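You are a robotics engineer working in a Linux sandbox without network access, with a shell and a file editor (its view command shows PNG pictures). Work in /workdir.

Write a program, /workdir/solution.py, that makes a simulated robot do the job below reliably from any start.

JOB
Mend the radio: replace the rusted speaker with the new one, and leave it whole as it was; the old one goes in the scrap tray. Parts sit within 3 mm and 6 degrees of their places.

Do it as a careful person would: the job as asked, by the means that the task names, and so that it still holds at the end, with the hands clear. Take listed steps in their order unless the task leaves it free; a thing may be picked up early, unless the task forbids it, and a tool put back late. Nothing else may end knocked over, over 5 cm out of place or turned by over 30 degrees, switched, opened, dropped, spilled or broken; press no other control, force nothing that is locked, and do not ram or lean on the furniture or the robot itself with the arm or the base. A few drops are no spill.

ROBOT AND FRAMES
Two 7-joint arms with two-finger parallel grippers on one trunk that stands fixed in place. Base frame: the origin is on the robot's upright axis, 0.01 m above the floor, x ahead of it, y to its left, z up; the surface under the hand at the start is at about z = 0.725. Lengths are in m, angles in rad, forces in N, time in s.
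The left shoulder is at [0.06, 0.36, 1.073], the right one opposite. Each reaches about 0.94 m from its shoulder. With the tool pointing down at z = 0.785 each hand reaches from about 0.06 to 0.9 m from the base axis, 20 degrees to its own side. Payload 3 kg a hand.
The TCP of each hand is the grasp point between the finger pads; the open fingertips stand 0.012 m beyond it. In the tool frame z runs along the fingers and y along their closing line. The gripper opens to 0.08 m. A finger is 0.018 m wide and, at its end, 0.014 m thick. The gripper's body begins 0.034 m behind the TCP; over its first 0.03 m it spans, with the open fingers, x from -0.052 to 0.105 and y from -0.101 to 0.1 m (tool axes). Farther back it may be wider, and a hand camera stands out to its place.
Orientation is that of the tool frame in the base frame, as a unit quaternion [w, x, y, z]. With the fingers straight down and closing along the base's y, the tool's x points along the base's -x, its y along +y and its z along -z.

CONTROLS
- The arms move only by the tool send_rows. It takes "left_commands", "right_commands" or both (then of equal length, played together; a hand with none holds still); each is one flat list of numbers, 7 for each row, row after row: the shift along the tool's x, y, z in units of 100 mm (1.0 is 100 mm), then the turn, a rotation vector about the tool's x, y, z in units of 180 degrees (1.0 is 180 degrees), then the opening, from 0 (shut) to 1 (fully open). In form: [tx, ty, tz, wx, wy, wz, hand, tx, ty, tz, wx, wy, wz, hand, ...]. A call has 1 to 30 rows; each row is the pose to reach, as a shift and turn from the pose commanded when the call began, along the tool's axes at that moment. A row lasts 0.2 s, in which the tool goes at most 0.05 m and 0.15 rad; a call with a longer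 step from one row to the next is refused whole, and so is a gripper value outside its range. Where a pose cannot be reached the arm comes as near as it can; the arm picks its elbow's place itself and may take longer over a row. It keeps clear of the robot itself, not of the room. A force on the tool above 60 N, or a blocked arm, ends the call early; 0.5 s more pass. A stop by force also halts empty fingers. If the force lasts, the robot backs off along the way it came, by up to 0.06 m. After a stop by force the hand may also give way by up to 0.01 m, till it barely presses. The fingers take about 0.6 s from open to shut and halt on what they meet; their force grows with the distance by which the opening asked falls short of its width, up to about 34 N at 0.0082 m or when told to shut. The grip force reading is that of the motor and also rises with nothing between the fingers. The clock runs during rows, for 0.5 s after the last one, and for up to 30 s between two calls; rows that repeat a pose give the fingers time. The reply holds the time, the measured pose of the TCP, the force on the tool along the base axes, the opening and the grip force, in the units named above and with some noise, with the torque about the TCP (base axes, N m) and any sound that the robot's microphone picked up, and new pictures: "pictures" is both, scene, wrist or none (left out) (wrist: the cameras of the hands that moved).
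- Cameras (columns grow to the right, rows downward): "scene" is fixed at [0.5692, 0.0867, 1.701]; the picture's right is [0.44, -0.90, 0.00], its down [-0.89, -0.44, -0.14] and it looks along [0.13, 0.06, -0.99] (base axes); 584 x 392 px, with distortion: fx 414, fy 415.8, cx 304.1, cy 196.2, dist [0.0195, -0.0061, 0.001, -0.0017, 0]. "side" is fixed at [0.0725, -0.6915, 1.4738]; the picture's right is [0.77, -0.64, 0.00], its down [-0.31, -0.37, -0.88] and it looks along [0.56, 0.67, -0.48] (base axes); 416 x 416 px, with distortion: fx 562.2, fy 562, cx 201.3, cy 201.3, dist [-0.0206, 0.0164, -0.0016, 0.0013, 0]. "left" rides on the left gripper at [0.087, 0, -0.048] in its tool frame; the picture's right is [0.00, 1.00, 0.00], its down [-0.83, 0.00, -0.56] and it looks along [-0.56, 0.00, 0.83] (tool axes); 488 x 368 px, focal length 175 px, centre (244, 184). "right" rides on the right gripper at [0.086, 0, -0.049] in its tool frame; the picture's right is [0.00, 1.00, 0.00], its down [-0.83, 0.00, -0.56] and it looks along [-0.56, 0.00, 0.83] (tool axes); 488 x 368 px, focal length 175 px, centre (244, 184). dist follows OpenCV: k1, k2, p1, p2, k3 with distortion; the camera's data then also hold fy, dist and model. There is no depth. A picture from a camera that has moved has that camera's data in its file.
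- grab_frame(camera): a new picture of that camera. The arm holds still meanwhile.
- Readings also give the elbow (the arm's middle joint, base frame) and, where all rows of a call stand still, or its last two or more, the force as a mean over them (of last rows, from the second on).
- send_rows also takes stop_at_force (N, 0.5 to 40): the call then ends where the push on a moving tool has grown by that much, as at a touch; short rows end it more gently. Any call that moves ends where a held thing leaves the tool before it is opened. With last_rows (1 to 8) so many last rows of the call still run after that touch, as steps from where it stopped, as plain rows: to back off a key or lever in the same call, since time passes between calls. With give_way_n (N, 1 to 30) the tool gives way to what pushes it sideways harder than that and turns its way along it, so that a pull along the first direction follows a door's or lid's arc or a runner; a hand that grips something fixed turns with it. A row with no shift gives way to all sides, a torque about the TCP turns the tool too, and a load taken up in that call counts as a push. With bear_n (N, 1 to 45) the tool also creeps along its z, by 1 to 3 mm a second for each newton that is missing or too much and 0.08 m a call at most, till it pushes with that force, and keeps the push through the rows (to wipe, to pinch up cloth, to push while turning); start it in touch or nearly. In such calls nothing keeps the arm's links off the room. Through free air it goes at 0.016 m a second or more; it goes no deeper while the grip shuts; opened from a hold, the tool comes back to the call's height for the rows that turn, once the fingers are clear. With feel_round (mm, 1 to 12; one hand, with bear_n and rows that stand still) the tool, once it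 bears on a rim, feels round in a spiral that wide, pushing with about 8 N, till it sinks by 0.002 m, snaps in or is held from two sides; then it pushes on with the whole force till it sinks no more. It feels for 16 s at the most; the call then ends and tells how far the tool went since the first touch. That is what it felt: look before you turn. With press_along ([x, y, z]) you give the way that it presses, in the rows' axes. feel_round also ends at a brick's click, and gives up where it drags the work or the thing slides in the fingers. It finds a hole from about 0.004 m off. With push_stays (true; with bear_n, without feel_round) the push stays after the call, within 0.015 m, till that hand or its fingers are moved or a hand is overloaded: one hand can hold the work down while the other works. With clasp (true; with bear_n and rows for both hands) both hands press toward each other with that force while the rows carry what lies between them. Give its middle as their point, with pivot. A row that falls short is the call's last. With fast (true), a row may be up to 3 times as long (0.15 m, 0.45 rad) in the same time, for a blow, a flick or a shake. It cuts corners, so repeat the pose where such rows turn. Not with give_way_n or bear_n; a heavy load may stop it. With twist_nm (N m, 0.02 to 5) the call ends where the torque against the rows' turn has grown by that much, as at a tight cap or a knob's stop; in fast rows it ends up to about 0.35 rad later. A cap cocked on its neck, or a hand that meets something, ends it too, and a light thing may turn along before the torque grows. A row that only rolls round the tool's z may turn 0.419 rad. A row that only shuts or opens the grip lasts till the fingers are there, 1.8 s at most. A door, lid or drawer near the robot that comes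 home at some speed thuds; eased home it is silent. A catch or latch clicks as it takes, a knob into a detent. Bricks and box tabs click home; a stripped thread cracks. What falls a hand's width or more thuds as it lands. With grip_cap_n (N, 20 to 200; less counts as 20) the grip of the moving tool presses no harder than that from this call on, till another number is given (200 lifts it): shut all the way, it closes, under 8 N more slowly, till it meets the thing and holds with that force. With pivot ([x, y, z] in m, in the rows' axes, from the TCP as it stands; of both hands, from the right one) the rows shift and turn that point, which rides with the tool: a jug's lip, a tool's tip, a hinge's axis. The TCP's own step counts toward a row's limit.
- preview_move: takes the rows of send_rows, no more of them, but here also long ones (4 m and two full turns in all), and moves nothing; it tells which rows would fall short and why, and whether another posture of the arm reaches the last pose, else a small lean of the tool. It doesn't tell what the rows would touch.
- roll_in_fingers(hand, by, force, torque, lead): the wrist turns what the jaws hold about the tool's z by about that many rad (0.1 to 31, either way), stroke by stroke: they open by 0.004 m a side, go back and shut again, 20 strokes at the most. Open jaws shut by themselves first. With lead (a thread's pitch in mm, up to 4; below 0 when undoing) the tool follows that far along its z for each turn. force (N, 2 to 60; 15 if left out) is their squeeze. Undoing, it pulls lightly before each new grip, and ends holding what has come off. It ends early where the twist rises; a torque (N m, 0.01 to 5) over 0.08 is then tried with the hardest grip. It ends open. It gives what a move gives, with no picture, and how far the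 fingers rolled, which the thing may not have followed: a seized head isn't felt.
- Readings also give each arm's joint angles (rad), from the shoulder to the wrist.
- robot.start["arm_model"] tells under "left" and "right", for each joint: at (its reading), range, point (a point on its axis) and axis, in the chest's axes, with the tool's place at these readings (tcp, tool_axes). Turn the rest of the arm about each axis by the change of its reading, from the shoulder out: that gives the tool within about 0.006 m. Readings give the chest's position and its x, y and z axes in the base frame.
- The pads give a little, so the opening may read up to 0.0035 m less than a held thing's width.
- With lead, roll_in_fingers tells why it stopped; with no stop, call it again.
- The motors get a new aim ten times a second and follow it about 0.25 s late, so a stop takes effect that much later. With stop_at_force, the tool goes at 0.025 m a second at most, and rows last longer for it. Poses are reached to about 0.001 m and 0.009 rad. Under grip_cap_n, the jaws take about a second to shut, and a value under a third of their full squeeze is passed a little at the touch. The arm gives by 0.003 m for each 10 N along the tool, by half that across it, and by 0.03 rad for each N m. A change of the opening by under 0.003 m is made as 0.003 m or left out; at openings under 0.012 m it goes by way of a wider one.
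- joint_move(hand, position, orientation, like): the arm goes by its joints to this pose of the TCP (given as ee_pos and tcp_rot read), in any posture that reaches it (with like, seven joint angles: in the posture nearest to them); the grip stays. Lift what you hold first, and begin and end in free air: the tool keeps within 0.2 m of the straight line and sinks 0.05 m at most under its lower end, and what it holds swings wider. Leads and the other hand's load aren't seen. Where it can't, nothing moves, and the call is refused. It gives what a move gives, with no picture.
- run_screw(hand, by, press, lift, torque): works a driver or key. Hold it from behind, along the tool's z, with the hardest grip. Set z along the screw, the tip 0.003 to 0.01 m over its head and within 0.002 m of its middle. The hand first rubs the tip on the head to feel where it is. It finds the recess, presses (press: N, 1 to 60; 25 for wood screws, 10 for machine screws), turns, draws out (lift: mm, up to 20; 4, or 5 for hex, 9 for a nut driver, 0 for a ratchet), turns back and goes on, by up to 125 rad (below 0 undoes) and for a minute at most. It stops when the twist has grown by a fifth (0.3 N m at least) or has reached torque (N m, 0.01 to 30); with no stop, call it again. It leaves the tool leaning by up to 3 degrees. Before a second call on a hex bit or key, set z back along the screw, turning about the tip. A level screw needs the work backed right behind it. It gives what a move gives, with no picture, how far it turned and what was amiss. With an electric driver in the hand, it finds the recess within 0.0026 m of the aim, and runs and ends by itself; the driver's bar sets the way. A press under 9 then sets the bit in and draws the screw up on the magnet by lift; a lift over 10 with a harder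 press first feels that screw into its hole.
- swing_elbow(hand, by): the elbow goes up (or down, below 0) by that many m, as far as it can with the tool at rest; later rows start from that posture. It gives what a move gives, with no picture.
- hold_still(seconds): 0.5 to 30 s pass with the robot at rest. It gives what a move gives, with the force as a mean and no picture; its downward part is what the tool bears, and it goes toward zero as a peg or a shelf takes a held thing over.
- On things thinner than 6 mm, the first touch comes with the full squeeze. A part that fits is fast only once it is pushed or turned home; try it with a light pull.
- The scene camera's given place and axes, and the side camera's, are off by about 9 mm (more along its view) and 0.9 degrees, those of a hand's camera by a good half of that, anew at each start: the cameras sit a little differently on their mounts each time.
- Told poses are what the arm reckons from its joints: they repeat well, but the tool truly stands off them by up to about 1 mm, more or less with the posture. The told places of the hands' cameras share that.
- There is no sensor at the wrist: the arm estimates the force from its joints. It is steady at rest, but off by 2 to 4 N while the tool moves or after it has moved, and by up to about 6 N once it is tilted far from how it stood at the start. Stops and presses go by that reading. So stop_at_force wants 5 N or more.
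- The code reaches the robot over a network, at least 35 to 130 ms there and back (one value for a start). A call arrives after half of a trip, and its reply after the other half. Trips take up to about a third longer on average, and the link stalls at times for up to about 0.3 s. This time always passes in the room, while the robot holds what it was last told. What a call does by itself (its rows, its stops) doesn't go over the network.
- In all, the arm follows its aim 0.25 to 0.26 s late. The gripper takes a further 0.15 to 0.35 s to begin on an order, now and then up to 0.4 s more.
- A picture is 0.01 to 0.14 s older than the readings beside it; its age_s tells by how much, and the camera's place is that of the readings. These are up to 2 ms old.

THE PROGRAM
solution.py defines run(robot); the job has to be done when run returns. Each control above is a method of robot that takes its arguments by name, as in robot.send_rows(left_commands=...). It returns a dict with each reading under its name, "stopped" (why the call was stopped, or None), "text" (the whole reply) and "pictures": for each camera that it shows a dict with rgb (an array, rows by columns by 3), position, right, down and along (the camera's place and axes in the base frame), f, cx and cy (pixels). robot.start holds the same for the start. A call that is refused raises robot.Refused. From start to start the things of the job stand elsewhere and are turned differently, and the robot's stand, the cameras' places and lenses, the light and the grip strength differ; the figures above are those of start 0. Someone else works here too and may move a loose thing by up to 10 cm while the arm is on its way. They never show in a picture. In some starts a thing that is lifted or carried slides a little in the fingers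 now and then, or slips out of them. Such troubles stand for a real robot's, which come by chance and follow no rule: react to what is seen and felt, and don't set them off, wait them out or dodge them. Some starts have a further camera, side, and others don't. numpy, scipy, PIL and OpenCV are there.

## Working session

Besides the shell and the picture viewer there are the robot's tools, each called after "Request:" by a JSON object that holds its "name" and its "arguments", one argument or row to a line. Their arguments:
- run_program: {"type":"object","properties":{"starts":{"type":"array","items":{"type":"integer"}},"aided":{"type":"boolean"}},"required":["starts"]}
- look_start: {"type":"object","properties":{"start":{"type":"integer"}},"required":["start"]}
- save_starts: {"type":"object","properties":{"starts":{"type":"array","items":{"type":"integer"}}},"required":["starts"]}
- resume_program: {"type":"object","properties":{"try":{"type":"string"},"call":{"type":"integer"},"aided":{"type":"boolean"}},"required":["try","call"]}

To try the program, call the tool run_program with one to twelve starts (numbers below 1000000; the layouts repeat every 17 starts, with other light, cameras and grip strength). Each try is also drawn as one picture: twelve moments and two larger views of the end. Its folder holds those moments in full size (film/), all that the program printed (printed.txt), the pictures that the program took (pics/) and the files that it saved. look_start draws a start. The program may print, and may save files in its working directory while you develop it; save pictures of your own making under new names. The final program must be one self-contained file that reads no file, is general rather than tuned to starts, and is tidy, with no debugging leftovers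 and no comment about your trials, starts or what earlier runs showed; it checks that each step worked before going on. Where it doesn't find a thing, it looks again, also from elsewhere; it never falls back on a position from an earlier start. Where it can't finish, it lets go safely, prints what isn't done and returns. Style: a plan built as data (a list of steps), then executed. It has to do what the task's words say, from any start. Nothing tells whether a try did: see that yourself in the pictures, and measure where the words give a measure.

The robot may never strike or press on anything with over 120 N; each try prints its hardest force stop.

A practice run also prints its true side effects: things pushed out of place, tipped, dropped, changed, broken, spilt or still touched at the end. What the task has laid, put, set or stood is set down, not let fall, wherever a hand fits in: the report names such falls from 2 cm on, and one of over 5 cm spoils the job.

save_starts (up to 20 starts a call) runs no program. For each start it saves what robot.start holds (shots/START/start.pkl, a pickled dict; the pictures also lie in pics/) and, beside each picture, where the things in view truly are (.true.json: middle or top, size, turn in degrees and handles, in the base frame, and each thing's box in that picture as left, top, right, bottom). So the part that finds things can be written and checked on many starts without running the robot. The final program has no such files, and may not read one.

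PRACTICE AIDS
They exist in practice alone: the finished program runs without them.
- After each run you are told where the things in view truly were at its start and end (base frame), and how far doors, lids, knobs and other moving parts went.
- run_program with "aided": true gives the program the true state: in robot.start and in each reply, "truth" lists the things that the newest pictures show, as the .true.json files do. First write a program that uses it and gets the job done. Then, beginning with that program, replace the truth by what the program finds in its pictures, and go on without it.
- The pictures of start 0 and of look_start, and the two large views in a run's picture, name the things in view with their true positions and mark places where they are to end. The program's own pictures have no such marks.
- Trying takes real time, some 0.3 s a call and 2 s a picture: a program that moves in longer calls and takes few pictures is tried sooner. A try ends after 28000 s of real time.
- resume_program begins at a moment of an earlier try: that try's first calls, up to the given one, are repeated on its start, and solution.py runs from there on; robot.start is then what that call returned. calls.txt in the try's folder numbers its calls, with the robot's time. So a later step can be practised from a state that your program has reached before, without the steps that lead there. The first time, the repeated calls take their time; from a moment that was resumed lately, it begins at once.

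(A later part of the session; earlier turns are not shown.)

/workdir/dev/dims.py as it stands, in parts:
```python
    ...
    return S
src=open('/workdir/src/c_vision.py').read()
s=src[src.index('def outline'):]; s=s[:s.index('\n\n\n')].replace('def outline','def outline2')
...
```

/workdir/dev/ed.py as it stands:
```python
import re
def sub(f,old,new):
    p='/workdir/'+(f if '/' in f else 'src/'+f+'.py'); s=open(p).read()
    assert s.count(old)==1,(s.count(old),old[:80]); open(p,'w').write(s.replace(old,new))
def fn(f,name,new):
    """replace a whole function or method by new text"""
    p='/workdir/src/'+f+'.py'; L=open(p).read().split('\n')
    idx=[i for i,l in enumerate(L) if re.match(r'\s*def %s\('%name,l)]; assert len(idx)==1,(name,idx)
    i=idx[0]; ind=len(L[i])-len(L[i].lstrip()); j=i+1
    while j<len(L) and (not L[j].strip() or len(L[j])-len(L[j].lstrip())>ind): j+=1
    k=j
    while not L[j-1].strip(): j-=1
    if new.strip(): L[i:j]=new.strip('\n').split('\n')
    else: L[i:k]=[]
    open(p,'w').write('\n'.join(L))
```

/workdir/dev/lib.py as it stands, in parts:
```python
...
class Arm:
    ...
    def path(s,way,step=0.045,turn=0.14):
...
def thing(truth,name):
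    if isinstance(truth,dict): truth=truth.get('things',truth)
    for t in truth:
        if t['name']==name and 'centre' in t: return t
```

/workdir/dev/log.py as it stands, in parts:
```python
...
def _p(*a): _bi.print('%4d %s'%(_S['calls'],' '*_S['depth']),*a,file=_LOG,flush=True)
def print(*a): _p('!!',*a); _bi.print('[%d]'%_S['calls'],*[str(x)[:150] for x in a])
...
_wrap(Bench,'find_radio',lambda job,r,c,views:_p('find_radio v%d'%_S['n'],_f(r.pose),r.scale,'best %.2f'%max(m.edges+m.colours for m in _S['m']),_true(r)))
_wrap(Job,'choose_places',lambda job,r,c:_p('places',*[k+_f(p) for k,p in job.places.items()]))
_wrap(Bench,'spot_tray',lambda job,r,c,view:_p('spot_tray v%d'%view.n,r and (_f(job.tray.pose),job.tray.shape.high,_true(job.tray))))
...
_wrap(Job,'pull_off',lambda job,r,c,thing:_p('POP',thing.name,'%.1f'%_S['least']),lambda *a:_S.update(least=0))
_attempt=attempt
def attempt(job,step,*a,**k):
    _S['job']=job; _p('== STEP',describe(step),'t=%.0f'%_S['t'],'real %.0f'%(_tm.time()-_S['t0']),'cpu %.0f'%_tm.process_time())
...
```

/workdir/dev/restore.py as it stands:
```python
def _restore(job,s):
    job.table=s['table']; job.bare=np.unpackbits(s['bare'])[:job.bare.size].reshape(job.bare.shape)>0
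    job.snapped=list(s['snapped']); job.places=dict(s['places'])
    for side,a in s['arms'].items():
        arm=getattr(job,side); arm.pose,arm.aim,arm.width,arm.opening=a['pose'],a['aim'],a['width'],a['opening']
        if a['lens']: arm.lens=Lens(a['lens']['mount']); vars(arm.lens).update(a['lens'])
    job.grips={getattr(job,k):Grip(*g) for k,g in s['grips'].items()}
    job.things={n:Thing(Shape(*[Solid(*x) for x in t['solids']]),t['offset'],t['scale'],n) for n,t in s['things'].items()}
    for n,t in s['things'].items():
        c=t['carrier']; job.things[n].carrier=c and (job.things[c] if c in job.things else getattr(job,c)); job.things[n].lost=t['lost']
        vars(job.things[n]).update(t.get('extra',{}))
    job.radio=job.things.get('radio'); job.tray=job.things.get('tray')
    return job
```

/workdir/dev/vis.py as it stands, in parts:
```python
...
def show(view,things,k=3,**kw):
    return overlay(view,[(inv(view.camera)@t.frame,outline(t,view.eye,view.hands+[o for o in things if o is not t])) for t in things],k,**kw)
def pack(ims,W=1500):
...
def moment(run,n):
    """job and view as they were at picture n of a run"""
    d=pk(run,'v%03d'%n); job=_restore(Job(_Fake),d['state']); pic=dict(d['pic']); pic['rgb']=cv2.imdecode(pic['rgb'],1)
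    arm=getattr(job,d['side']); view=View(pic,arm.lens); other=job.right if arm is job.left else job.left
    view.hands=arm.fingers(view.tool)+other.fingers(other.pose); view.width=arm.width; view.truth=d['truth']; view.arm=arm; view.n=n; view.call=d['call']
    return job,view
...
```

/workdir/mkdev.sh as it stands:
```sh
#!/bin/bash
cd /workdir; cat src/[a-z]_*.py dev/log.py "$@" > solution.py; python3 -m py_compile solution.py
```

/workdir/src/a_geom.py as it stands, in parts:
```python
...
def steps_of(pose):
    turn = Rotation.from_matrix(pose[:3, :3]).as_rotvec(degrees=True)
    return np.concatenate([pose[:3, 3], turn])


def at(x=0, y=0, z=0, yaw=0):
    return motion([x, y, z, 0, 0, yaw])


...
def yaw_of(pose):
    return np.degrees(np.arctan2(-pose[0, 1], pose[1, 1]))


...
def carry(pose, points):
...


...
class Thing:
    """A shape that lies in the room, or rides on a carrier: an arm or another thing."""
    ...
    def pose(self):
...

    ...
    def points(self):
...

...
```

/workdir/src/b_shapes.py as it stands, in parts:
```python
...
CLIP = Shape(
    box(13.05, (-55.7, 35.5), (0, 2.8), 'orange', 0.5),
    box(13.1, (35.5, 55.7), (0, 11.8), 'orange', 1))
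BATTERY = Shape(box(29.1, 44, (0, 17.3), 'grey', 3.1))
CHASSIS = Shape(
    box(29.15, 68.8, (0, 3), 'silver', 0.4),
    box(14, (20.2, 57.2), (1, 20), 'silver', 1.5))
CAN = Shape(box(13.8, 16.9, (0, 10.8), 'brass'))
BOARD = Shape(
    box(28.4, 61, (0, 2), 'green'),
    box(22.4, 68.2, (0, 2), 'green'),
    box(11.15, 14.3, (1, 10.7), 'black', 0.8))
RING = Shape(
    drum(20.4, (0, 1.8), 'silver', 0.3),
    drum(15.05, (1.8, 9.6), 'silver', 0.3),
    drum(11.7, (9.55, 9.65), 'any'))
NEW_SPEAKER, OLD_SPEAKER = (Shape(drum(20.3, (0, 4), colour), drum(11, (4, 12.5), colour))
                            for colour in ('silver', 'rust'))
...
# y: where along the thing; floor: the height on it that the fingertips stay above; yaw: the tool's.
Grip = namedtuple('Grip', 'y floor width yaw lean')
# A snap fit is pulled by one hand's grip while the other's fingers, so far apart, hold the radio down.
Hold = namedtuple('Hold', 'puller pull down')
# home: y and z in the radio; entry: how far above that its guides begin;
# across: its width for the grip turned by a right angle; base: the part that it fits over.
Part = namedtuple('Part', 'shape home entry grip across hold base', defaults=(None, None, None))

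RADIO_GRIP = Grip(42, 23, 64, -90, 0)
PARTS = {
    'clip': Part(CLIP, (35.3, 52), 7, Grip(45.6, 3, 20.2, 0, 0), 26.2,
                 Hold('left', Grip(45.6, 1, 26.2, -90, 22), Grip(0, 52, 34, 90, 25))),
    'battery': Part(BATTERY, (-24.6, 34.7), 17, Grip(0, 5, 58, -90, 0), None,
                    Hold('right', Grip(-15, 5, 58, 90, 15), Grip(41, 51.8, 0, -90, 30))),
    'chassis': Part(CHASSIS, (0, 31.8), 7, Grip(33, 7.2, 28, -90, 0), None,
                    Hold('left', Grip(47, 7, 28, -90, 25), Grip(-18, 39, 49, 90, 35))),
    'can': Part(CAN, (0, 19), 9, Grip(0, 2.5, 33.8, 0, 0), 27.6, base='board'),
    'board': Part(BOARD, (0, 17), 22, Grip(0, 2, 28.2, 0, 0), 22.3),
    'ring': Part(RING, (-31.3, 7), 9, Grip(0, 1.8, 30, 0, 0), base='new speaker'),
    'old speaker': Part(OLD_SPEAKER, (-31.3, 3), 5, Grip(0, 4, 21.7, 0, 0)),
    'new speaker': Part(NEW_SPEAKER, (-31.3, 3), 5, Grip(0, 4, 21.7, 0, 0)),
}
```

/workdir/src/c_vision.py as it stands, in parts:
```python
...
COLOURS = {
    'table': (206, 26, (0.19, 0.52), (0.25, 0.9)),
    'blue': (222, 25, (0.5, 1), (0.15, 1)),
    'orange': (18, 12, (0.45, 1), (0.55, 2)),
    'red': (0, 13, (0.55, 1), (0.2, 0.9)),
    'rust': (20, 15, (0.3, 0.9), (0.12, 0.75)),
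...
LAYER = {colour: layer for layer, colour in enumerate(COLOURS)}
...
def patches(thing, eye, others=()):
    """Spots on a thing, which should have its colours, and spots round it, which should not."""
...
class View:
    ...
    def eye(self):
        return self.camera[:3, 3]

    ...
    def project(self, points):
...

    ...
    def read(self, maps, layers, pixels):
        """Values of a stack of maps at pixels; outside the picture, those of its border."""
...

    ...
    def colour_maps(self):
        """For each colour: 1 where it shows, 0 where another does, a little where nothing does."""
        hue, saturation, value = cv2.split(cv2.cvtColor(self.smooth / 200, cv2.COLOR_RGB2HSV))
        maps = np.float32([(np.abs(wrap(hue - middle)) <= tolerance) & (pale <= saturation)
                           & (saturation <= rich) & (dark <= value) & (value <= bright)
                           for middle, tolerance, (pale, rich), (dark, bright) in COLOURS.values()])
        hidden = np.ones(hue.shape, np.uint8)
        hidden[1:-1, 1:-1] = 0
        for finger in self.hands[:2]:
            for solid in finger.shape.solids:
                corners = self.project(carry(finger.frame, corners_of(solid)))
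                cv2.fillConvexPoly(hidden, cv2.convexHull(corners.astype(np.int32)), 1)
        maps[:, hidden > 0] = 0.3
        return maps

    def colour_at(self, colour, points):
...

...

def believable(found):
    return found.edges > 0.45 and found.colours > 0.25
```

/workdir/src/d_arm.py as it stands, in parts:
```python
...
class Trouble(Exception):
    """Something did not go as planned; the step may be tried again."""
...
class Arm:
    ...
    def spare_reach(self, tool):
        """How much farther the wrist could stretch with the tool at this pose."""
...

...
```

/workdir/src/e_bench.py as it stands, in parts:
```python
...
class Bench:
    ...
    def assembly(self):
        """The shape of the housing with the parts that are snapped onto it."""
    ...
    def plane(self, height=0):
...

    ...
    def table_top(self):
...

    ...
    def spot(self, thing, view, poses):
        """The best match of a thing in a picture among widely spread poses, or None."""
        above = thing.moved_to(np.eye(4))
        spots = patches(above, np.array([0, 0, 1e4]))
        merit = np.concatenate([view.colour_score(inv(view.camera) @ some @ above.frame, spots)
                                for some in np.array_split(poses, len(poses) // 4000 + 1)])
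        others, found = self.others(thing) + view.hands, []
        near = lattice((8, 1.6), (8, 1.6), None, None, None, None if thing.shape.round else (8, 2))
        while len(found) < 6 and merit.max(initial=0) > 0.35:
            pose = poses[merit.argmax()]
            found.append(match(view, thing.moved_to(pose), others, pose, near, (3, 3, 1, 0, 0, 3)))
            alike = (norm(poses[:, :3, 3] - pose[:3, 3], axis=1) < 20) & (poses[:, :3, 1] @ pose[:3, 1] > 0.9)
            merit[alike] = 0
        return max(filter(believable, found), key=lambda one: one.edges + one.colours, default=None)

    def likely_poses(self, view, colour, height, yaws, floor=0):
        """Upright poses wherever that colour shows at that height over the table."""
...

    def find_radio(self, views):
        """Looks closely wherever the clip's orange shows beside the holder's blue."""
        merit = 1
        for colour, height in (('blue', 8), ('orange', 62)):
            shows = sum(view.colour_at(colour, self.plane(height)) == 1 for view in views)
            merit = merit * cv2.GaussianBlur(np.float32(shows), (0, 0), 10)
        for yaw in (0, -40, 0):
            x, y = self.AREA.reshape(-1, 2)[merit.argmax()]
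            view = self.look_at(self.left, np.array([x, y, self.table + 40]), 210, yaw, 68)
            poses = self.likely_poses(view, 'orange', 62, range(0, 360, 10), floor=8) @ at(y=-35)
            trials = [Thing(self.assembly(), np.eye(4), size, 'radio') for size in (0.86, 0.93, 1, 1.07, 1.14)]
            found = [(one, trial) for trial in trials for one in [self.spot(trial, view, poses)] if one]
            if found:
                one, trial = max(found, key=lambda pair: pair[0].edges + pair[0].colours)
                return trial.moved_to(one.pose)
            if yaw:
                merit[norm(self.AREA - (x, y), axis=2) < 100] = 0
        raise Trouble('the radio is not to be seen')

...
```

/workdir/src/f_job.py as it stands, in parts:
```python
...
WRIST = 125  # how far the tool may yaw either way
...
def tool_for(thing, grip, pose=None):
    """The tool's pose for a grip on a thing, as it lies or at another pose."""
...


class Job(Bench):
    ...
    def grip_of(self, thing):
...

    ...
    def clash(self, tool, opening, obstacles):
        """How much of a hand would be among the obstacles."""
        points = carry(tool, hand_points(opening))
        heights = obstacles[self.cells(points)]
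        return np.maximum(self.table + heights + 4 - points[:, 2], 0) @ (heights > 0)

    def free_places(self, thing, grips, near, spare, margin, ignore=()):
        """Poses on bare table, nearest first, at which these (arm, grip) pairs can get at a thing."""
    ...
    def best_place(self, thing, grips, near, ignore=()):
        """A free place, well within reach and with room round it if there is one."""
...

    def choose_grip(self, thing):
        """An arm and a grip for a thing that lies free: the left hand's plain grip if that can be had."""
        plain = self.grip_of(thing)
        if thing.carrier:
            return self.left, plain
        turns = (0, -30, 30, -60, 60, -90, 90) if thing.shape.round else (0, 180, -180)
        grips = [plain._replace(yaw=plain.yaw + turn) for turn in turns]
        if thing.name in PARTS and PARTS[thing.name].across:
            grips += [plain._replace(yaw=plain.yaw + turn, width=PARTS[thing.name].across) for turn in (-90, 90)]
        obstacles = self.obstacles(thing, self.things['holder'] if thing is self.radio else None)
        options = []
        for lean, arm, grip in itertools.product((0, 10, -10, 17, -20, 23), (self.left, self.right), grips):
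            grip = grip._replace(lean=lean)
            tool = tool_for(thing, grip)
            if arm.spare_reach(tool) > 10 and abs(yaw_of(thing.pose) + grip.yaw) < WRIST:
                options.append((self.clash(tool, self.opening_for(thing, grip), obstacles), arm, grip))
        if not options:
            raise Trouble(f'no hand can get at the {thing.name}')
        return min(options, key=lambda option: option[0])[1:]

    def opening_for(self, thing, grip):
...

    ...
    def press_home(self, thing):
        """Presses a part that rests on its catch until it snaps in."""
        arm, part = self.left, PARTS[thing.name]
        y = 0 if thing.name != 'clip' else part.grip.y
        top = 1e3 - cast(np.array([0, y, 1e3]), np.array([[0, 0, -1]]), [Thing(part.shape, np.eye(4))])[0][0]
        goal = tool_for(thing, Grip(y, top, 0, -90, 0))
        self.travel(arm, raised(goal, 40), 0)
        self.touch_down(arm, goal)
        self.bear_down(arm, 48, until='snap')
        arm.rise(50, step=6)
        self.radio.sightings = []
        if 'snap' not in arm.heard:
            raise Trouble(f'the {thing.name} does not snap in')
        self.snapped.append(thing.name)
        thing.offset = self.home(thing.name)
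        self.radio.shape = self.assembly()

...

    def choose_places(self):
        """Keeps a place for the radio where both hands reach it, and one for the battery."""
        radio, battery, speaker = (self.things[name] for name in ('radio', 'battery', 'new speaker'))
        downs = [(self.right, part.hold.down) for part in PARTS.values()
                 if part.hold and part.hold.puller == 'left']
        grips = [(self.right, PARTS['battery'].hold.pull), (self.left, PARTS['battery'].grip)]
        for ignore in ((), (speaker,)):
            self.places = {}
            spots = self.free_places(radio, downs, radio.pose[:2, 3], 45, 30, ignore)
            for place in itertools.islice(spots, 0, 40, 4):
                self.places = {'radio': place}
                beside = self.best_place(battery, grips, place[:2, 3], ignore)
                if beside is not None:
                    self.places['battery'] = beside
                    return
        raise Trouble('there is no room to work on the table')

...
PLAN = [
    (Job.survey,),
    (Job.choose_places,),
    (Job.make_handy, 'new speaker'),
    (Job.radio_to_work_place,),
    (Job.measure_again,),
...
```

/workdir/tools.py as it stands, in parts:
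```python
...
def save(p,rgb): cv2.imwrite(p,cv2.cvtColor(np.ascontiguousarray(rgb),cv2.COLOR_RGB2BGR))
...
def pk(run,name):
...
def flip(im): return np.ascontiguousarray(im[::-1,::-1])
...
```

```bash
cd /workdir && cat > dev/g4.py <<'EOF'
from vis import *
job,v=moment((25,13),11); job=_restore(job,pk((25,13),'s021')); t=job.things['new speaker']
for lean in (0,10,17,23,26,30,35,40):
    print(lean,[round(job.right.spare_reach(tool_for(t,Grip(0,4,21,y,l)))) for y,l in ((21,lean),(0,lean),(-90,-lean),(-110,-lean),(-125,-lean),(125,-lean),(150,-lean))])
ims=[]
for n in (8,17):
    job,view=moment((25,2),n)
    poses = job.likely_poses(view, 'orange', 62, range(0, 360, 10), floor=8) @ at(y=-35)
    for size in (0.86, 0.93, 1, 1.07):
        tr=Thing(job.assembly(), np.eye(4), size, 'radio'); m=job.spot(tr,view,poses); print(n,size,m and (steps_of(m.pose),m.edges,m.colours))
    ims.append(show(view,[],1)); 
    ims.append(flip(np.uint8(np.dstack([job.bare,job.table_top(),view.colour_at('orange',job.plane(62))==1])*255)))
save('tmp/a.png',pack(ims,1000))
EOF
python3 dev/g4.py; grep -n -B3 -A3 'fell short' runs/025_start2/log.txt | cut -c1-250 | grep text
```

```text
5-  18       text: ['left hand out of reach, approached as far as the arm can: row 6 (row 6: joint 7 at its end (1 is at the shoulder); short by 0.001 m and 0.087 rad)']Traceback (most recent call last):
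  File "/workdir/dev/g4.py", line 2, in <module>
    job,v=moment((25,13),11); job=_restore(job,pk((25,13),'s021')); t=job.things['new speaker']
                                  ^^^^^^^^
NameError: name '_restore' is not defined
```

View /workdir/tmp/a.png

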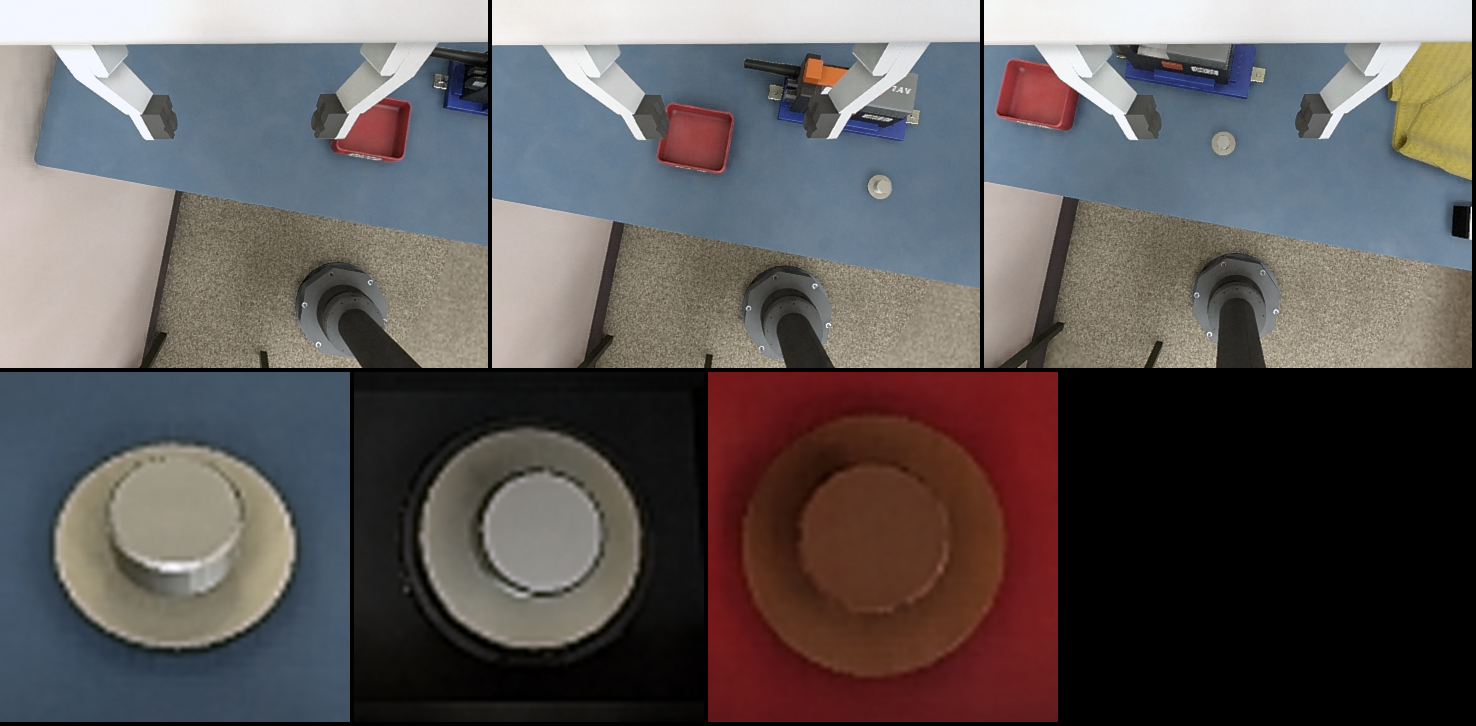

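```bash
cd /workdir && echo "restore=_restore" >> dev/vis.py && sed -i 's/_restore/restore/' dev/g4.py && rm tmp/a.png && python3 dev/g4.py
```

```text
0 [-60, -60, -60, -60, -60, -60, -60]
10 [-28, -30, -49, -39, -34, -53, -40]
17 [-10, -13, -43, -27, -18, -49, -28]
23 [4, 0, -38, -18, -7, -47, -20]
26 [9, 5, -37, -14, -2, -46, -16]
30 [16, 12, -35, -9, 4, -46, -12]
35 [22, 18, -33, -4, 11, -46, -7]
40 [26, 23, -32, 0, 15, -47, -3]
8 0.86 None
8 0.93 (array([822.08, 204.14, 742.05,   0.  ,   0.  , 169.78]), np.float64(0.45842849711025485), np.float64(0.41250854408749144))
8 1 (array([819.95, 193.53, 739.65,   0.  ,   0.  , 168.88]), np.float64(0.45846151285405745), np.float64(0.40498974709501023))
8 1.07 None
17 0.86 (array([816.07, 134.32, 742.18,   0.  ,   0.  ,  -7.96]), np.float64(0.49615371221329757), np.float64(0.5083003734637292))
17 0.93 (array([808.63, 120.06, 742.99,   0.  ,   0.  ,  -8.6 ]), np.float64(0.6407944714717781), np.float64(0.554943968197509))
17 1 (array([809.49, 120.87, 737.22,   0.  ,   0.  ,  -8.97]), np.float64(0.867682366313542), np.float64(0.5729166665838824))
17 1.07 (array([803.66, 130.03, 740.62,   0.  ,   0.  , -10.04]), np.float64(0.48577769982240415), np.float64(0.5205882352941177))
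```

View /workdir/tmp/a.png

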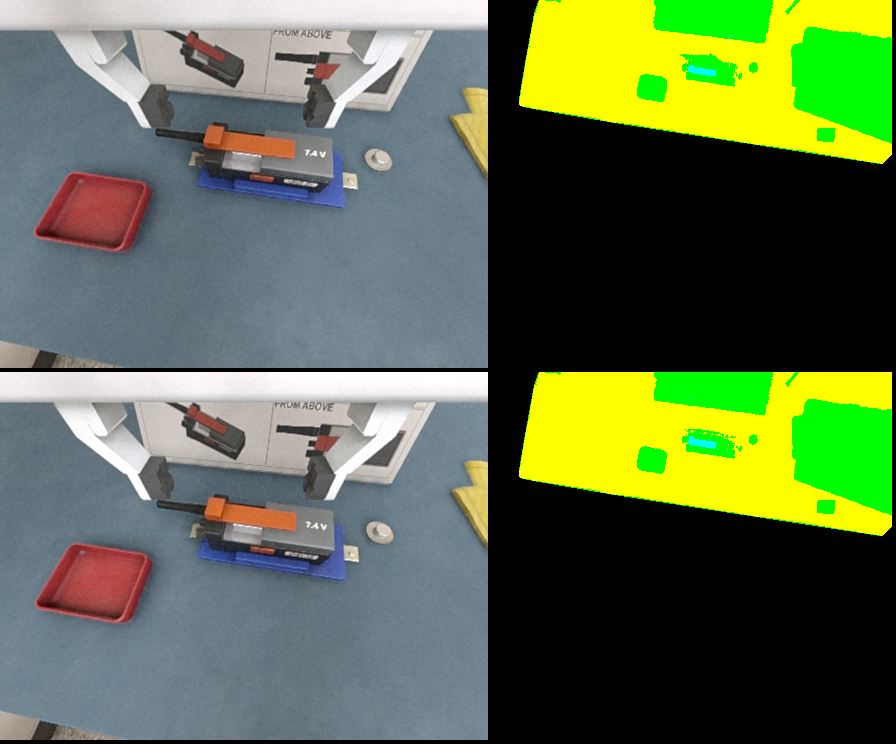

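```bash
cd /workdir && cat > dev/g5.py <<'EOF'
from vis import *
names=list(COLOURS)
for run,n,st in (((25,2),8,'s040'),((25,0),8,'s021'),((25,1),8,'s021'),((25,3),8,'s021'),((25,12),8,'s021'),((25,13),8,'s021')):
    job,view=moment(run,n); lens=job.left.lens; job=restore(job,pk(run,st)); t=job.radio
    sp=patches(t,view.eye,view.hands); px=view.project(carry(t.frame,sp.points)); hsv=cv2.cvtColor(view.smooth/200,cv2.COLOR_RGB2HSV)[px[:,1].round().astype(int),px[:,0].round().astype(int)]
    val=view.read(view.colour_maps,sp.colours,px); c=np.array(sp.colours)
    print(run,'white',lens.white,'neg %.2f'%val[sp.weights<0].mean(),*['%s %d %.2f %s'%(names[k],m.sum(),val[m].mean(),np.median(hsv[m],0)) for k in set(c) for m in [(c==k)&(sp.weights>0)]])
EOF
python3 dev/g5.py | sed 's/  */ /g'
```

```text
(25, 2) white [171. 173.5 165.5] neg 0.79 grey 32 0.72 [159.74 0.04 0.48] black 36 0.79 [73.74 0.16 0.15] orange 46 0.98 [18.02 0.83 0.82] silver 8 0.75 [43.28 0.03 0.64]
(25, 0) white [235. 231. 210.5] neg 0.19 grey 30 0.80 [117.54 0.05 0.44] black 38 0.82 [74.92 0.14 0.16] orange 47 0.96 [19.89 0.82 0.84] silver 7 0.71 [33.31 0.02 0.58]
(25, 1) white [192.5 190.5 179. ] neg 0.56 grey 30 0.73 [133.39 0.04 0.48] black 36 0.83 [119.21 0.16 0.17] orange 49 0.94 [21.37 0.8 0.81] silver 7 0.71 [83.66 0.04 0.67]
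(25, 3) white [175.5 179. 164.5] neg 0.08 grey 31 0.84 [88.68 0.05 0.51] black 35 0.74 [90.97 0.17 0.17] orange 48 0.98 [16.79 0.75 0.98] silver 7 1.00 [219.67 0.01 0.73]
(25, 12) white [167.5 174. 150.5] neg 0.11 grey 27 0.78 [129.89 0.03 0.57] black 36 0.81 [77.08 0.16 0.24] orange 51 0.98 [15.35 0.76 1.02] silver 7 0.86 [216.71 0.02 0.83]
(25, 13) white [202. 192. 191.5] neg 0.17 grey 28 0.86 [172.22 0.05 0.47] black 34 0.82 [198.99 0.17 0.16] orange 49 0.96 [15.94 0.73 0.79] silver 9 0.89 [170.37 0.02 0.62]
```

```bash
cd /workdir && cat > tmp/e.py <<'EOF'
import sys; sys.path.insert(0,'dev')
from ed import *
sub('c_vision',"""        hidden = np.ones(hue.shape, np.uint8)
""","""        maps[LAYER['black']] *= 1 - maps[LAYER['table']]
        hidden = np.ones(hue.shape, np.uint8)
""")
sub('e_bench',"""        return max(filter(believable, found), key=lambda one: one.edges + one.colours, default=None)
""","""        return max((one for one in found if quality(one) > 1.38), key=quality, default=None)
""")
sub('e_bench',"key=lambda pair: pair[0].edges + pair[0].colours","key=lambda pair: quality(pair[0])")
sub('c_vision',"def believable(found):","def quality(found):\n    return found.edges + found.colours\n\n\ndef believable(found):")
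sub('e_bench',"for size in (0.86, 0.93, 1, 1.07, 1.14)]","for size in np.arange(0.86, 1.15, 0.04)]")
s=open('src/b_shapes.py').read()
s=s[:s.index('# home: y and z')]+'''# home: y and z in the radio; entry: how far above that its guides begin;
# grips: the first is the one to fit it with; base: the part that it fits over.
Part = namedtuple('Part', 'shape home entry grips hold base', defaults=(None, None))

RADIO_GRIP = Grip(42, 23, 64, -90)
PARTS = {
    'clip': Part(CLIP, (35.3, 52), 7, [Grip(45.6, 3, 20.2, 0), Grip(45.6, 2, 26.2, -90)],
                 Hold('left', Grip(45.6, 1, 26.2, -90, 22), Grip(0, 52, 34, 90, 25))),
    'battery': Part(BATTERY, (-24.6, 34.7), 17, [Grip(0, 5, 58, -90)],
                    Hold('right', Grip(-15, 5, 58, 90, 15), Grip(41, 51.8, 0, -90, 30))),
    'chassis': Part(CHASSIS, (0, 31.8), 7, [Grip(33, 7.2, 28, -90), Grip(38.7, 5, 37, 0)],
                    Hold('left', Grip(47, 7, 28, -90, 25), Grip(-18, 39, 49, 90, 35))),
    'can': Part(CAN, (0, 19), 9, [Grip(0, 2.5, 33.8, 0), Grip(0, 1, 27.6, -90)], base='board'),
    'board': Part(BOARD, (0, 17), 22, [Grip(0, 3, 28.2, 0), Grip(0, 3, 22.3, -90)]),
    'ring': Part(RING, (-31.3, 7), 9, [Grip(0, 1.8, 30, 0)], base='new speaker'),
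    'old speaker': Part(OLD_SPEAKER, (-31.3, 3), 5, [Grip(0, 4, 21.7, 0)]),
    'new speaker': Part(NEW_SPEAKER, (-31.3, 3), 5, [Grip(0, 4, 21.7, 0)]),
}

'''
s=s.replace("Grip = namedtuple('Grip', 'y floor width yaw lean')","Grip = namedtuple('Grip', 'y floor width yaw lean', defaults=(0,))")
open('src/b_shapes.py','w').write(s)
fn('f_job','grip_of','''
    def grips_of(self, thing):
        return [RADIO_GRIP] if thing is self.radio else PARTS[thing.name].grips
''')
fn('f_job','choose_grip','''
    def choose_grip(self, thing):
        """An arm and a grip for a thing: the left hand's plain grip, if that has the reach and the room."""
        if thing.carrier:
            return self.left, self.grips_of(thing)[0]
        turns = sorted(range(-90, 91, 15), key=abs) if thing.shape.round else (0, 180, -180)
        leans = (0,) if thing is self.radio else (0, 10, -10, 17, -20, 22, 27)
        obstacles, options = self.obstacles(thing), []
        for lean, arm, turn, grip in itertools.product(leans, (self.left, self.right), turns, self.grips_of(thing)):
            grip = grip._replace(yaw=grip.yaw + turn, lean=lean)
            tool = tool_for(thing, grip)
            spare = arm.spare_reach(tool)
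            if spare > 3 and abs(yaw_of(thing.pose) + grip.yaw) < WRIST:
                cost = 5 * self.clash(tool, self.opening_for(thing, grip), obstacles) + max(0, 18 - spare)
                options.append((cost, arm, grip))
        if not options:
            raise Trouble(f'no hand can get at the {thing.name}')
        return min(options, key=lambda option: option[0])[1:]
''')
sub('f_job',"        return np.maximum(self.table + heights + 4 - points[:, 2], 0) @ (heights > 0)","        return np.maximum(self.table + heights + 4 * (heights > 0) - points[:, 2], 0).sum()")
s=open('src/f_job.py').read().replace("self.grip_of(thing)","self.grips_of(thing)[0]").replace("PARTS['battery'].grip)","PARTS['battery'].grips[0])").replace("part.grip.y","part.grips[0].y")
open('src/f_job.py','w').write(s)
fn('f_job','choose_places','''
    def choose_places(self):
        """Keeps a place for the radio where both hands reach it, and one for the battery."""
        radio, battery, speaker = (self.things[name] for name in ('radio', 'battery', 'new speaker'))
        downs = [(self.right, part.hold.down) for part in PARTS.values()
                 if part.hold and part.hold.puller == 'left']
        grips = [(self.right, PARTS['battery'].hold.pull), (self.left, PARTS['battery'].grips[0])]
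        spots = self.free_places(radio, [*downs, (self.left, RADIO_GRIP)], radio.pose[:2, 3], 45, 28, [speaker])
        for place, ignore in itertools.product(itertools.islice(spots, 0, 40, 4), ([], [speaker])):
            self.places = {'radio': place}
            beside = self.best_place(battery, grips, place[:2, 3], ignore)
            if beside is not None:
                self.places['battery'] = beside
                return
        raise Trouble('there is no room to work on the table')
''')
sub('dev/log.py',"_p('places',","_p('PLACES',")
s=open('dev/log.py').read().replace("_attempt=attempt\n","PLAN=[(getattr(Job,s[0].__name__),*s[1:]) for s in PLAN]\n_attempt=attempt\n"); open('dev/log.py','w').write(s)
EOF
python3 tmp/e.py && ./mkdev.sh && cat > dev/g6.py <<'EOF'
from vis import *
import time
for run,n,st in (((25,2),8,'s040'),((25,0),8,'s021'),((25,1),8,'s021'),((25,3),8,'s021'),((25,12),8,'s021'),((25,13),8,'s021')):
    job,view=moment(run,n); t0=time.time()
    poses = job.likely_poses(view, 'orange', 62, range(0, 360, 10), floor=8) @ at(y=-35)
    print(run,[m and '%.2f/%.0f'%(quality(m),yaw_of(m.pose)) for size in np.arange(0.86, 1.15, 0.04) for m in [job.spot(Thing(job.assembly(), np.eye(4), size, 'radio'),view,poses)]],'%.1f'%(time.time()-t0))
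    job=restore(job,pk(run,st)); job.places={}; t0=time.time(); job.choose_places(); kept=job.places; job.places={}; a,g=job.choose_grip(job.things['new speaker'])
    print('   ',{k:p[:2,3] for k,p in kept.items()},a.side,tuple(g),'%.0f'%a.spare_reach(tool_for(job.things['new speaker'],g)),tuple(job.choose_grip(job.radio)[1]),'%.0f'%job.left.spare_reach(tool_for(job.radio,RADIO_GRIP)),'%.1f'%(time.time()-t0))
EOF
python3 dev/g6.py
```

```text
(25, 2) [None, None, '1.65/-9', '1.69/-9', None, None, None, None] 1.7
    {'radio': array([692., 104.]), 'battery': array([604., -56.])} right (0, 4, 21.7, 15, 22) 31 (42, 23, 64, -90, 0) 22 0.3
(25, 0) ['1.47/-10', '1.71/-11', '1.65/-11', None, None, None, None, None] 1.5
    {'radio': array([700.,  96.]), 'battery': array([596., -24.])} left (0, 4, 21.7, 0, 0) 105 (42, 23, 64, -90, 0) 15 0.2
(25, 1) ['1.49/-6', '1.67/-6', None, None, None, None, None, None] 2.5
    {'radio': array([700., 128.]), 'battery': array([612., -72.])} left (0, 4, 21.7, 0, 0) 94 (42, 23, 64, -90, 0) 27 0.3
(25, 3) [None, '1.50/-9', '1.70/-9', '1.73/-9', None, None, None, None] 2.5
    {'radio': array([700.,  88.]), 'battery': array([604., -40.])} right (0, 4, 21.7, 0, 0) 95 (42, 23, 64, -90, 0) 13 0.3
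(25, 12) [None, None, None, None, '1.50/-2', '1.73/-2', '1.73/-2', None] 3.0
    {'radio': array([676., 160.]), 'battery': array([612., -56.])} left (0, 4, 21.7, 0, 0) 123 (42, 23, 64, -90, 0) 62 0.3
(25, 13) [None, None, None, None, '1.57/-6', '1.56/-6', None, None] 2.4
    {'radio': array([700., 128.]), 'battery': array([636., -48.])} right (0, 4, 21.7, 15, 27) 11 (42, 23, 64, -90, 0) 21 0.4
```

Request:
{"name": "run_program", "arguments": {
  "starts": [102,103,104,105,114,115,106,108],
  "aided": true
}}

```text
start 102: the program ran to its end; ended at 211 s after 137 calls; force stops 0; side effects: none; picture: runs/026_start102/film.png
truly, at the start (base frame, m): new speaker middle [0.674, 0.047, 0.732], turned -121.0 degrees; radio chassis middle [0.806, 0.1, 0.772], turned -100.0 degrees; flat battery pack middle [0.802, 0.077, 0.774], turned -100.0 degrees; belt clip middle [0.813, 0.133, 0.787], turned -100.0 degrees; scrap tray top [0.748, 0.334, 0.729], turned -100.0 degrees; scrap tray middle [0.748, 0.334, 0.736], turned -100.0 degrees; log book middle [0.546, -0.35, 0.734], turned -96.0 degrees
truly, at the end (base frame, m): new speaker middle [0.659, 0.256, 0.732], turned -121.0 degrees; radio chassis middle [0.701, 0.096, 0.764], turned -100.0 degrees; flat battery pack middle [0.697, 0.074, 0.766], turned -100.0 degrees; belt clip middle [0.651, 0.361, 0.731], turned -101.0 degrees; scrap tray top [0.748, 0.334, 0.729], turned -100.0 degrees; radio housing middle [0.709, 0.146, 0.753], turned -100.0 degrees; scrap tray middle [0.748, 0.334, 0.736], turned -100.0 degrees; radio service leaflet middle [1.053, 0.128, 0.867], turned -85.0 degrees; log book middle [0.546, -0.35, 0.734], turned -96.0 degrees
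[125] take out battery: the battery does not come off
[129] take out battery: the left hand fell short of its aim
[132] take out battery: the left hand fell short of its aim
[135] take out battery: the left hand fell short of its aim
[137] Not done: take out battery, take out chassis, take out can, take out board, take out ring, scrap old speaker, put in new speaker, put in ring, put in 
calls 137 pics 30 sim 211 real 228

start 103: the program ran to its end; ended at 101 s after 64 calls; force stops 0; side effects: mend case was pushed out of place; picture: runs/026_start103/film.png
truly, at the start (base frame, m): new speaker middle [0.667, 0.008, 0.735], turned -93.0 degrees; radio chassis middle [0.81, 0.151, 0.775], turned -96.0 degrees; flat battery pack middle [0.808, 0.129, 0.776], turned -96.0 degrees; belt clip middle [0.813, 0.184, 0.79], turned -96.0 degrees; scrap tray top [0.733, 0.38, 0.733], turned -96.0 degrees; scrap tray middle [0.733, 0.38, 0.741], turned -96.0 degrees; radio housing middle [0.814, 0.2, 0.764], turned -96.0 degrees
truly, at the end (base frame, m): new speaker middle [0.667, 0.008, 0.735], turned -93.0 degrees; radio chassis middle [0.7, 0.127, 0.767], turned -96.0 degrees; flat battery pack middle [0.697, 0.105, 0.769], turned -96.0 degrees; belt clip middle [0.703, 0.16, 0.782], turned -96.0 degrees; scrap tray top [0.733, 0.38, 0.733], turned -96.0 degrees; radio housing middle [0.703, 0.176, 0.756], turned -96.0 degrees; scrap tray middle [0.733, 0.38, 0.741], turned -96.0 degrees; radio service leaflet middle [1.058, 0.224, 0.867], turned -80.0 degrees
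[53] take out clip: the radio is not as high as it should be there
[56] take out clip: the left hand fell short of its aim
[59] take out clip: the left hand fell short of its aim
[62] take out clip: the left hand fell short of its aim
[64] Not done: take out clip, take out battery, take out chassis, take out can, take out board, take out ring, scrap old speaker, put in new speaker, put i
calls 64 pics 21 sim 101 real 102

start 104: the program ran to its end; ended at 145 s after 95 calls; force stops 0; side effects: none; picture: runs/026_start104/film.png
truly, at the start (base frame, m): new speaker middle [0.824, -0.044, 0.743], turned -110.0 degrees; radio chassis middle [0.807, 0.122, 0.784], turned -99.0 degrees; flat battery pack middle [0.803, 0.098, 0.786], turned -99.0 degrees; belt clip middle [0.812, 0.156, 0.8], turned -99.0 degrees; scrap tray top [0.742, 0.355, 0.74], turned -99.0 degrees; scrap tray middle [0.742, 0.355, 0.747], turned -99.0 degrees; log book middle [0.558, -0.335, 0.745], turned -95.0 degrees; radio housing middle [0.814, 0.173, 0.773], turned -99.0 degrees
truly, at the end (base frame, m): new speaker middle [0.597, -0.143, 0.743], turned -110.0 degrees; radio chassis middle [0.693, 0.104, 0.776], turned -99.0 degrees; flat battery pack middle [0.69, 0.081, 0.778], turned -99.0 degrees; belt clip middle [0.665, 0.268, 0.749], turned -80.0 degrees; scrap tray top [0.742, 0.355, 0.74], turned -99.0 degrees; scrap tray middle [0.742, 0.355, 0.747], turned -99.0 degrees; radio housing middle [0.7, 0.155, 0.765], turned -99.0 degrees; log book middle [0.558, -0.335, 0.745], turned -95.0 degrees; yellow t-shirt middle [0.725, -0.492, 0.741], its own corners (two of the hem, then the upper outer ends) [[0.977, -0.249, 0.738], [0.899, -0.741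, 0.738], [0.545, -0.835, 0.739], [0.917, -0.221, 0.739]], the middle of its top edge [0.843, -0.599, 0.742], 61% lying open
[90] take out clip: stopped in row 7 (left hand): the held thing left the tool; the commanded pose is now the measured one
ne(*a,**k); _S.setdefault('m',[]).append(r); return r
  File "solution.py", line 501, in refine
    steps, shares = fit(sightings, to_cameras, spread)
                    ~~~^^^^^^^^^^^^^^^^^^^^^^^^^^^^^^^
  File "solution.py", line 450, in fit
    gap, clarity = view.nearest_edges(pixels, normals, reach)
                   ~~~~~~~~~~~~~~~~~~^^^^^^^^^^^^^^^^^^^^^^^^
  File "solution.py", line 424, in nearest_edges
    profile += cv2.remap(self.smooth, spots, None, cv2.INTER_CUBIC) / 3
               ~~~~~~~~~^^^^^^^^^^^^^^^^^^^^^^^^^^^^^^^^^^^^^^^^^^^
cv2.error: OpenCV(4.12.0) /io/opencv/modules/imgproc/src/imgwarp.cpp:1703: error: (-215:Assertion failed) !_map1.empty() in function 'remap'


calls 95 pics 28 sim 145 real 148

start 105: the program ran to its end; ended at 220 s after 146 calls; force stops 0; side effects: none; picture: runs/026_start105/film.png
truly, at the start (base frame, m): new speaker middle [0.706, -0.091, 0.734], turned -126.0 degrees; radio chassis middle [0.815, 0.115, 0.776], turned -98.0 degrees; flat battery pack middle [0.811, 0.091, 0.778], turned -98.0 degrees; belt clip middle [0.82, 0.15, 0.793], turned -98.0 degrees; scrap tray top [0.748, 0.347, 0.732], turned -98.0 degrees; log book middle [0.57, -0.344, 0.737], turned -94.0 degrees; scrap tray middle [0.748, 0.347, 0.739], turned -98.0 degrees; radio housing middle [0.821, 0.167, 0.765], turned -98.0 degrees
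truly, at the end (base frame, m): new speaker middle [0.611, 0.056, 0.734], turned -126.0 degrees; radio chassis middle [0.703, 0.087, 0.768], turned -99.0 degrees; flat battery pack middle [0.699, 0.063, 0.77], turned -99.0 degrees; belt clip middle [0.646, 0.303, 0.734], turned -98.0 degrees; scrap tray top [0.748, 0.347, 0.732], turned -98.0 degrees; radio housing middle [0.71, 0.139, 0.757], turned -99.0 degrees; scrap tray middle [0.748, 0.347, 0.739], turned -98.0 degrees; radio service leaflet middle [1.015, 0.03, 0.854], turned -95.0 degrees; log book middle [0.57, -0.344, 0.737], turned -94.0 degrees
[134] take out battery: the battery does not come off
[138] take out battery: the left hand fell short of its aim
[141] take out battery: the left hand fell short of its aim
[144] take out battery: the left hand fell short of its aim
[146] Not done: take out battery, take out chassis, take out can, take out board, take out ring, scrap old speaker, put in new speaker, put in ring, put in 
calls 146 pics 30 sim 220 real 234

start 114: the program ran to its end; ended at 268 s after 173 calls; force stops 3, the hardest at 79 N; side effects: mend case was pushed out of place; picture: runs/026_start114/film.png
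truly, at the start (base frame, m): new speaker middle [0.651, 0.037, 0.742], turned -125.0 degrees; radio chassis middle [0.79, 0.207, 0.787], turned -92.0 degrees; flat battery pack middle [0.789, 0.181, 0.789], turned -92.0 degrees; belt clip middle [0.791, 0.245, 0.805], turned -92.0 degrees; scrap tray top [0.698, 0.431, 0.739], turned -92.0 degrees; log book middle [0.599, -0.277, 0.744], turned -88.0 degrees; scrap tray middle [0.698, 0.431, 0.746], turned -92.0 degrees
truly, at the end (base frame, m): new speaker middle [0.651, 0.037, 0.742], turned -125.0 degrees; radio chassis middle [0.671, 0.169, 0.779], turned -92.0 degrees; flat battery pack middle [0.61, -0.054, 0.744], turned -92.0 degrees; belt clip middle [0.605, 0.368, 0.742], turned -91.0 degrees; scrap tray top [0.698, 0.431, 0.739], turned -92.0 degrees; radio housing middle [0.672, 0.225, 0.766], turned -92.0 degrees; radio service leaflet middle [0.966, 0.214, 0.863], turned -101.0 degrees; scrap tray middle [0.698, 0.431, 0.746], turned -92.0 degrees; log book middle [0.599, -0.277, 0.744], turned -88.0 degrees
[161] take out chassis: the chassis does not come off
[165] take out chassis: stopped in row 11 (left hand): the force on the tool passed its limit at 73 N (the readings are from after the stop) (hand on the ot
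[168] take out chassis: stopped in row 6 (right hand): the force on the tool passed its limit at 79 N (the readings are from after the stop) (hand on the ot
[171] take out chassis: stopped in row 5 (right hand): the force on the tool passed its limit at 75 N (the readings are from after the stop) (hand on the ot
[173] Not done: take out chassis, take out can, take out board, take out ring, scrap old speaker, put in new speaker, put in ring, put in board, put in can,
calls 173 pics 29 sim 268 real 299

start 115: the program ran to its end; ended at 652 s after 458 calls; force stops 0; side effects: none; picture: runs/026_start115/film.png
truly, at the start (base frame, m): new speaker middle [0.861, -0.049, 0.738], turned -109.0 degrees; radio chassis middle [0.822, 0.173, 0.782], turned -96.0 degrees; flat battery pack middle [0.819, 0.148, 0.784], turned -96.0 degrees; belt clip middle [0.826, 0.21, 0.8], turned -96.0 degrees; scrap tray top [0.746, 0.403, 0.735], turned -96.0 degrees; log book middle [0.595, -0.295, 0.74], turned -92.0 degrees
truly, at the end (base frame, m): new speaker middle [0.819, 0.141, 0.749], turned -112.0 degrees; radio chassis middle [0.823, 0.173, 0.782], turned -96.0 degrees; flat battery pack middle [0.82, 0.147, 0.784], turned -96.0 degrees; belt clip middle [0.826, 0.209, 0.8], turned -96.0 degrees; rusted speaker middle [0.745, 0.401, 0.742], turned -90.0 degrees; scrap tray top [0.747, 0.402, 0.735], turned -96.0 degrees; log book middle [0.595, -0.295, 0.74], turned -92.0 degrees; scrap tray middle [0.747, 0.402, 0.742], turned -96.0 degrees; yellow t-shirt middle [0.77, -0.444, 0.735], its own corners (two of the hem, then the upper outer ends) [[1.01, -0.19, 0.732], [0.956, -0.684, 0.732], [0.606, -0.796, 0.734], [0.948, -0.164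, 0.734]], the middle of its top edge [0.893, -0.545, 0.737], 61% lying open; radio housing middle [0.827, 0.228, 0.77], turned -96.0 degrees
[458] The radio is mended.
calls 458 pics 98 sim 652 real 623

start 106: the program ran to its end; ended at 136 s after 93 calls; force stops 0; side effects: none; picture: runs/026_start106/film.png
truly, at the start (base frame, m): new speaker middle [0.659, 0.029, 0.749], turned -80.0 degrees; radio chassis middle [0.808, 0.168, 0.793], turned -96.0 degrees; flat battery pack middle [0.805, 0.143, 0.794], turned -96.0 degrees; belt clip middle [0.811, 0.203, 0.809], turned -96.0 degrees; scrap tray top [0.73, 0.397, 0.747], turned -96.0 degrees; scrap tray middle [0.73, 0.397, 0.754], turned -96.0 degrees
truly, at the end (base frame, m): new speaker middle [0.659, 0.029, 0.749], turned -80.0 degrees; radio chassis middle [0.694, 0.135, 0.784], turned -96.0 degrees; flat battery pack middle [0.691, 0.11, 0.786], turned -96.0 degrees; belt clip middle [0.698, 0.171, 0.801], turned -96.0 degrees; scrap tray top [0.73, 0.397, 0.747], turned -96.0 degrees; radio housing middle [0.698, 0.189, 0.772], turned -96.0 degrees; scrap tray middle [0.73, 0.397, 0.754], turned -96.0 degrees; radio service leaflet middle [1.054, 0.227, 0.885], turned -107.0 degrees; log book middle [0.584, -0.302, 0.751], turned -92.0 degrees
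[81] take out clip: the clip does not come off
[85] take out clip: the left hand fell short of its aim
[88] take out clip: the left hand fell short of its aim
[91] take out clip: the left hand fell short of its aim
[93] Not done: take out clip, take out battery, take out chassis, take out can, take out board, take out ring, scrap old speaker, put in new speaker, put i
calls 93 pics 21 sim 136 real 157

start 108: the program ran to its end; ended at 631 s after 422 calls; force stops 0; side effects: mend case was pushed out of place; mend chassis is still touched; picture: runs/026_start108/film.png
truly, at the start (base frame, m): new speaker middle [0.673, 0.032, 0.736], turned -96.0 degrees; radio chassis middle [0.81, 0.239, 0.778], turned -91.0 degrees; flat battery pack middle [0.81, 0.215, 0.78], turned -91.0 degrees; belt clip middle [0.811, 0.274, 0.795], turned -91.0 degrees; scrap tray top [0.714, 0.46, 0.734], turned -91.0 degrees; log book middle [0.627, -0.248, 0.739], turned -87.0 degrees; scrap tray middle [0.714, 0.46, 0.74], turned -91.0 degrees
truly, at the end (base frame, m): new speaker middle [0.772, 0.595, 0.85], turned -1.0 degrees; radio chassis middle [0.752, 0.595, 0.889], turned 0.0 degrees; flat battery pack middle [0.619, -0.056, 0.738], turned -91.0 degrees; belt clip middle [0.644, 0.32, 0.736], turned -91.0 degrees; rusted speaker middle [0.713, 0.46, 0.74], turned -89.0 degrees; scrap tray top [0.715, 0.461, 0.734], turned -91.0 degrees; radio housing middle [0.698, 0.594, 0.894], turned 0.0 degrees; scrap tray middle [0.715, 0.461, 0.74], turned -91.0 degrees; log book middle [0.627, -0.248, 0.739], turned -87.0 degrees; yellow t-shirt middle [0.814, -0.38, 0.734], its own corners (two of the hem, then the upper outer ends) [[1.03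, -0.105, 0.731], [1.021, -0.603, 0.731], [0.683, -0.745, 0.733], [0.967, -0.086, 0.733]], the middle of its top edge [0.946, -0.47, 0.736], 61% lying open
[362] put in chassis: the chassis does not snap in
[388] put in chassis: the radio is not to be seen
[404] put in chassis: the radio is not to be seen
[420] put in chassis: the radio is not to be seen
[422] Not done: put in chassis, put in battery, put in clip, radio to holder, clear hands
calls 422 pics 107 sim 631 real 695
```

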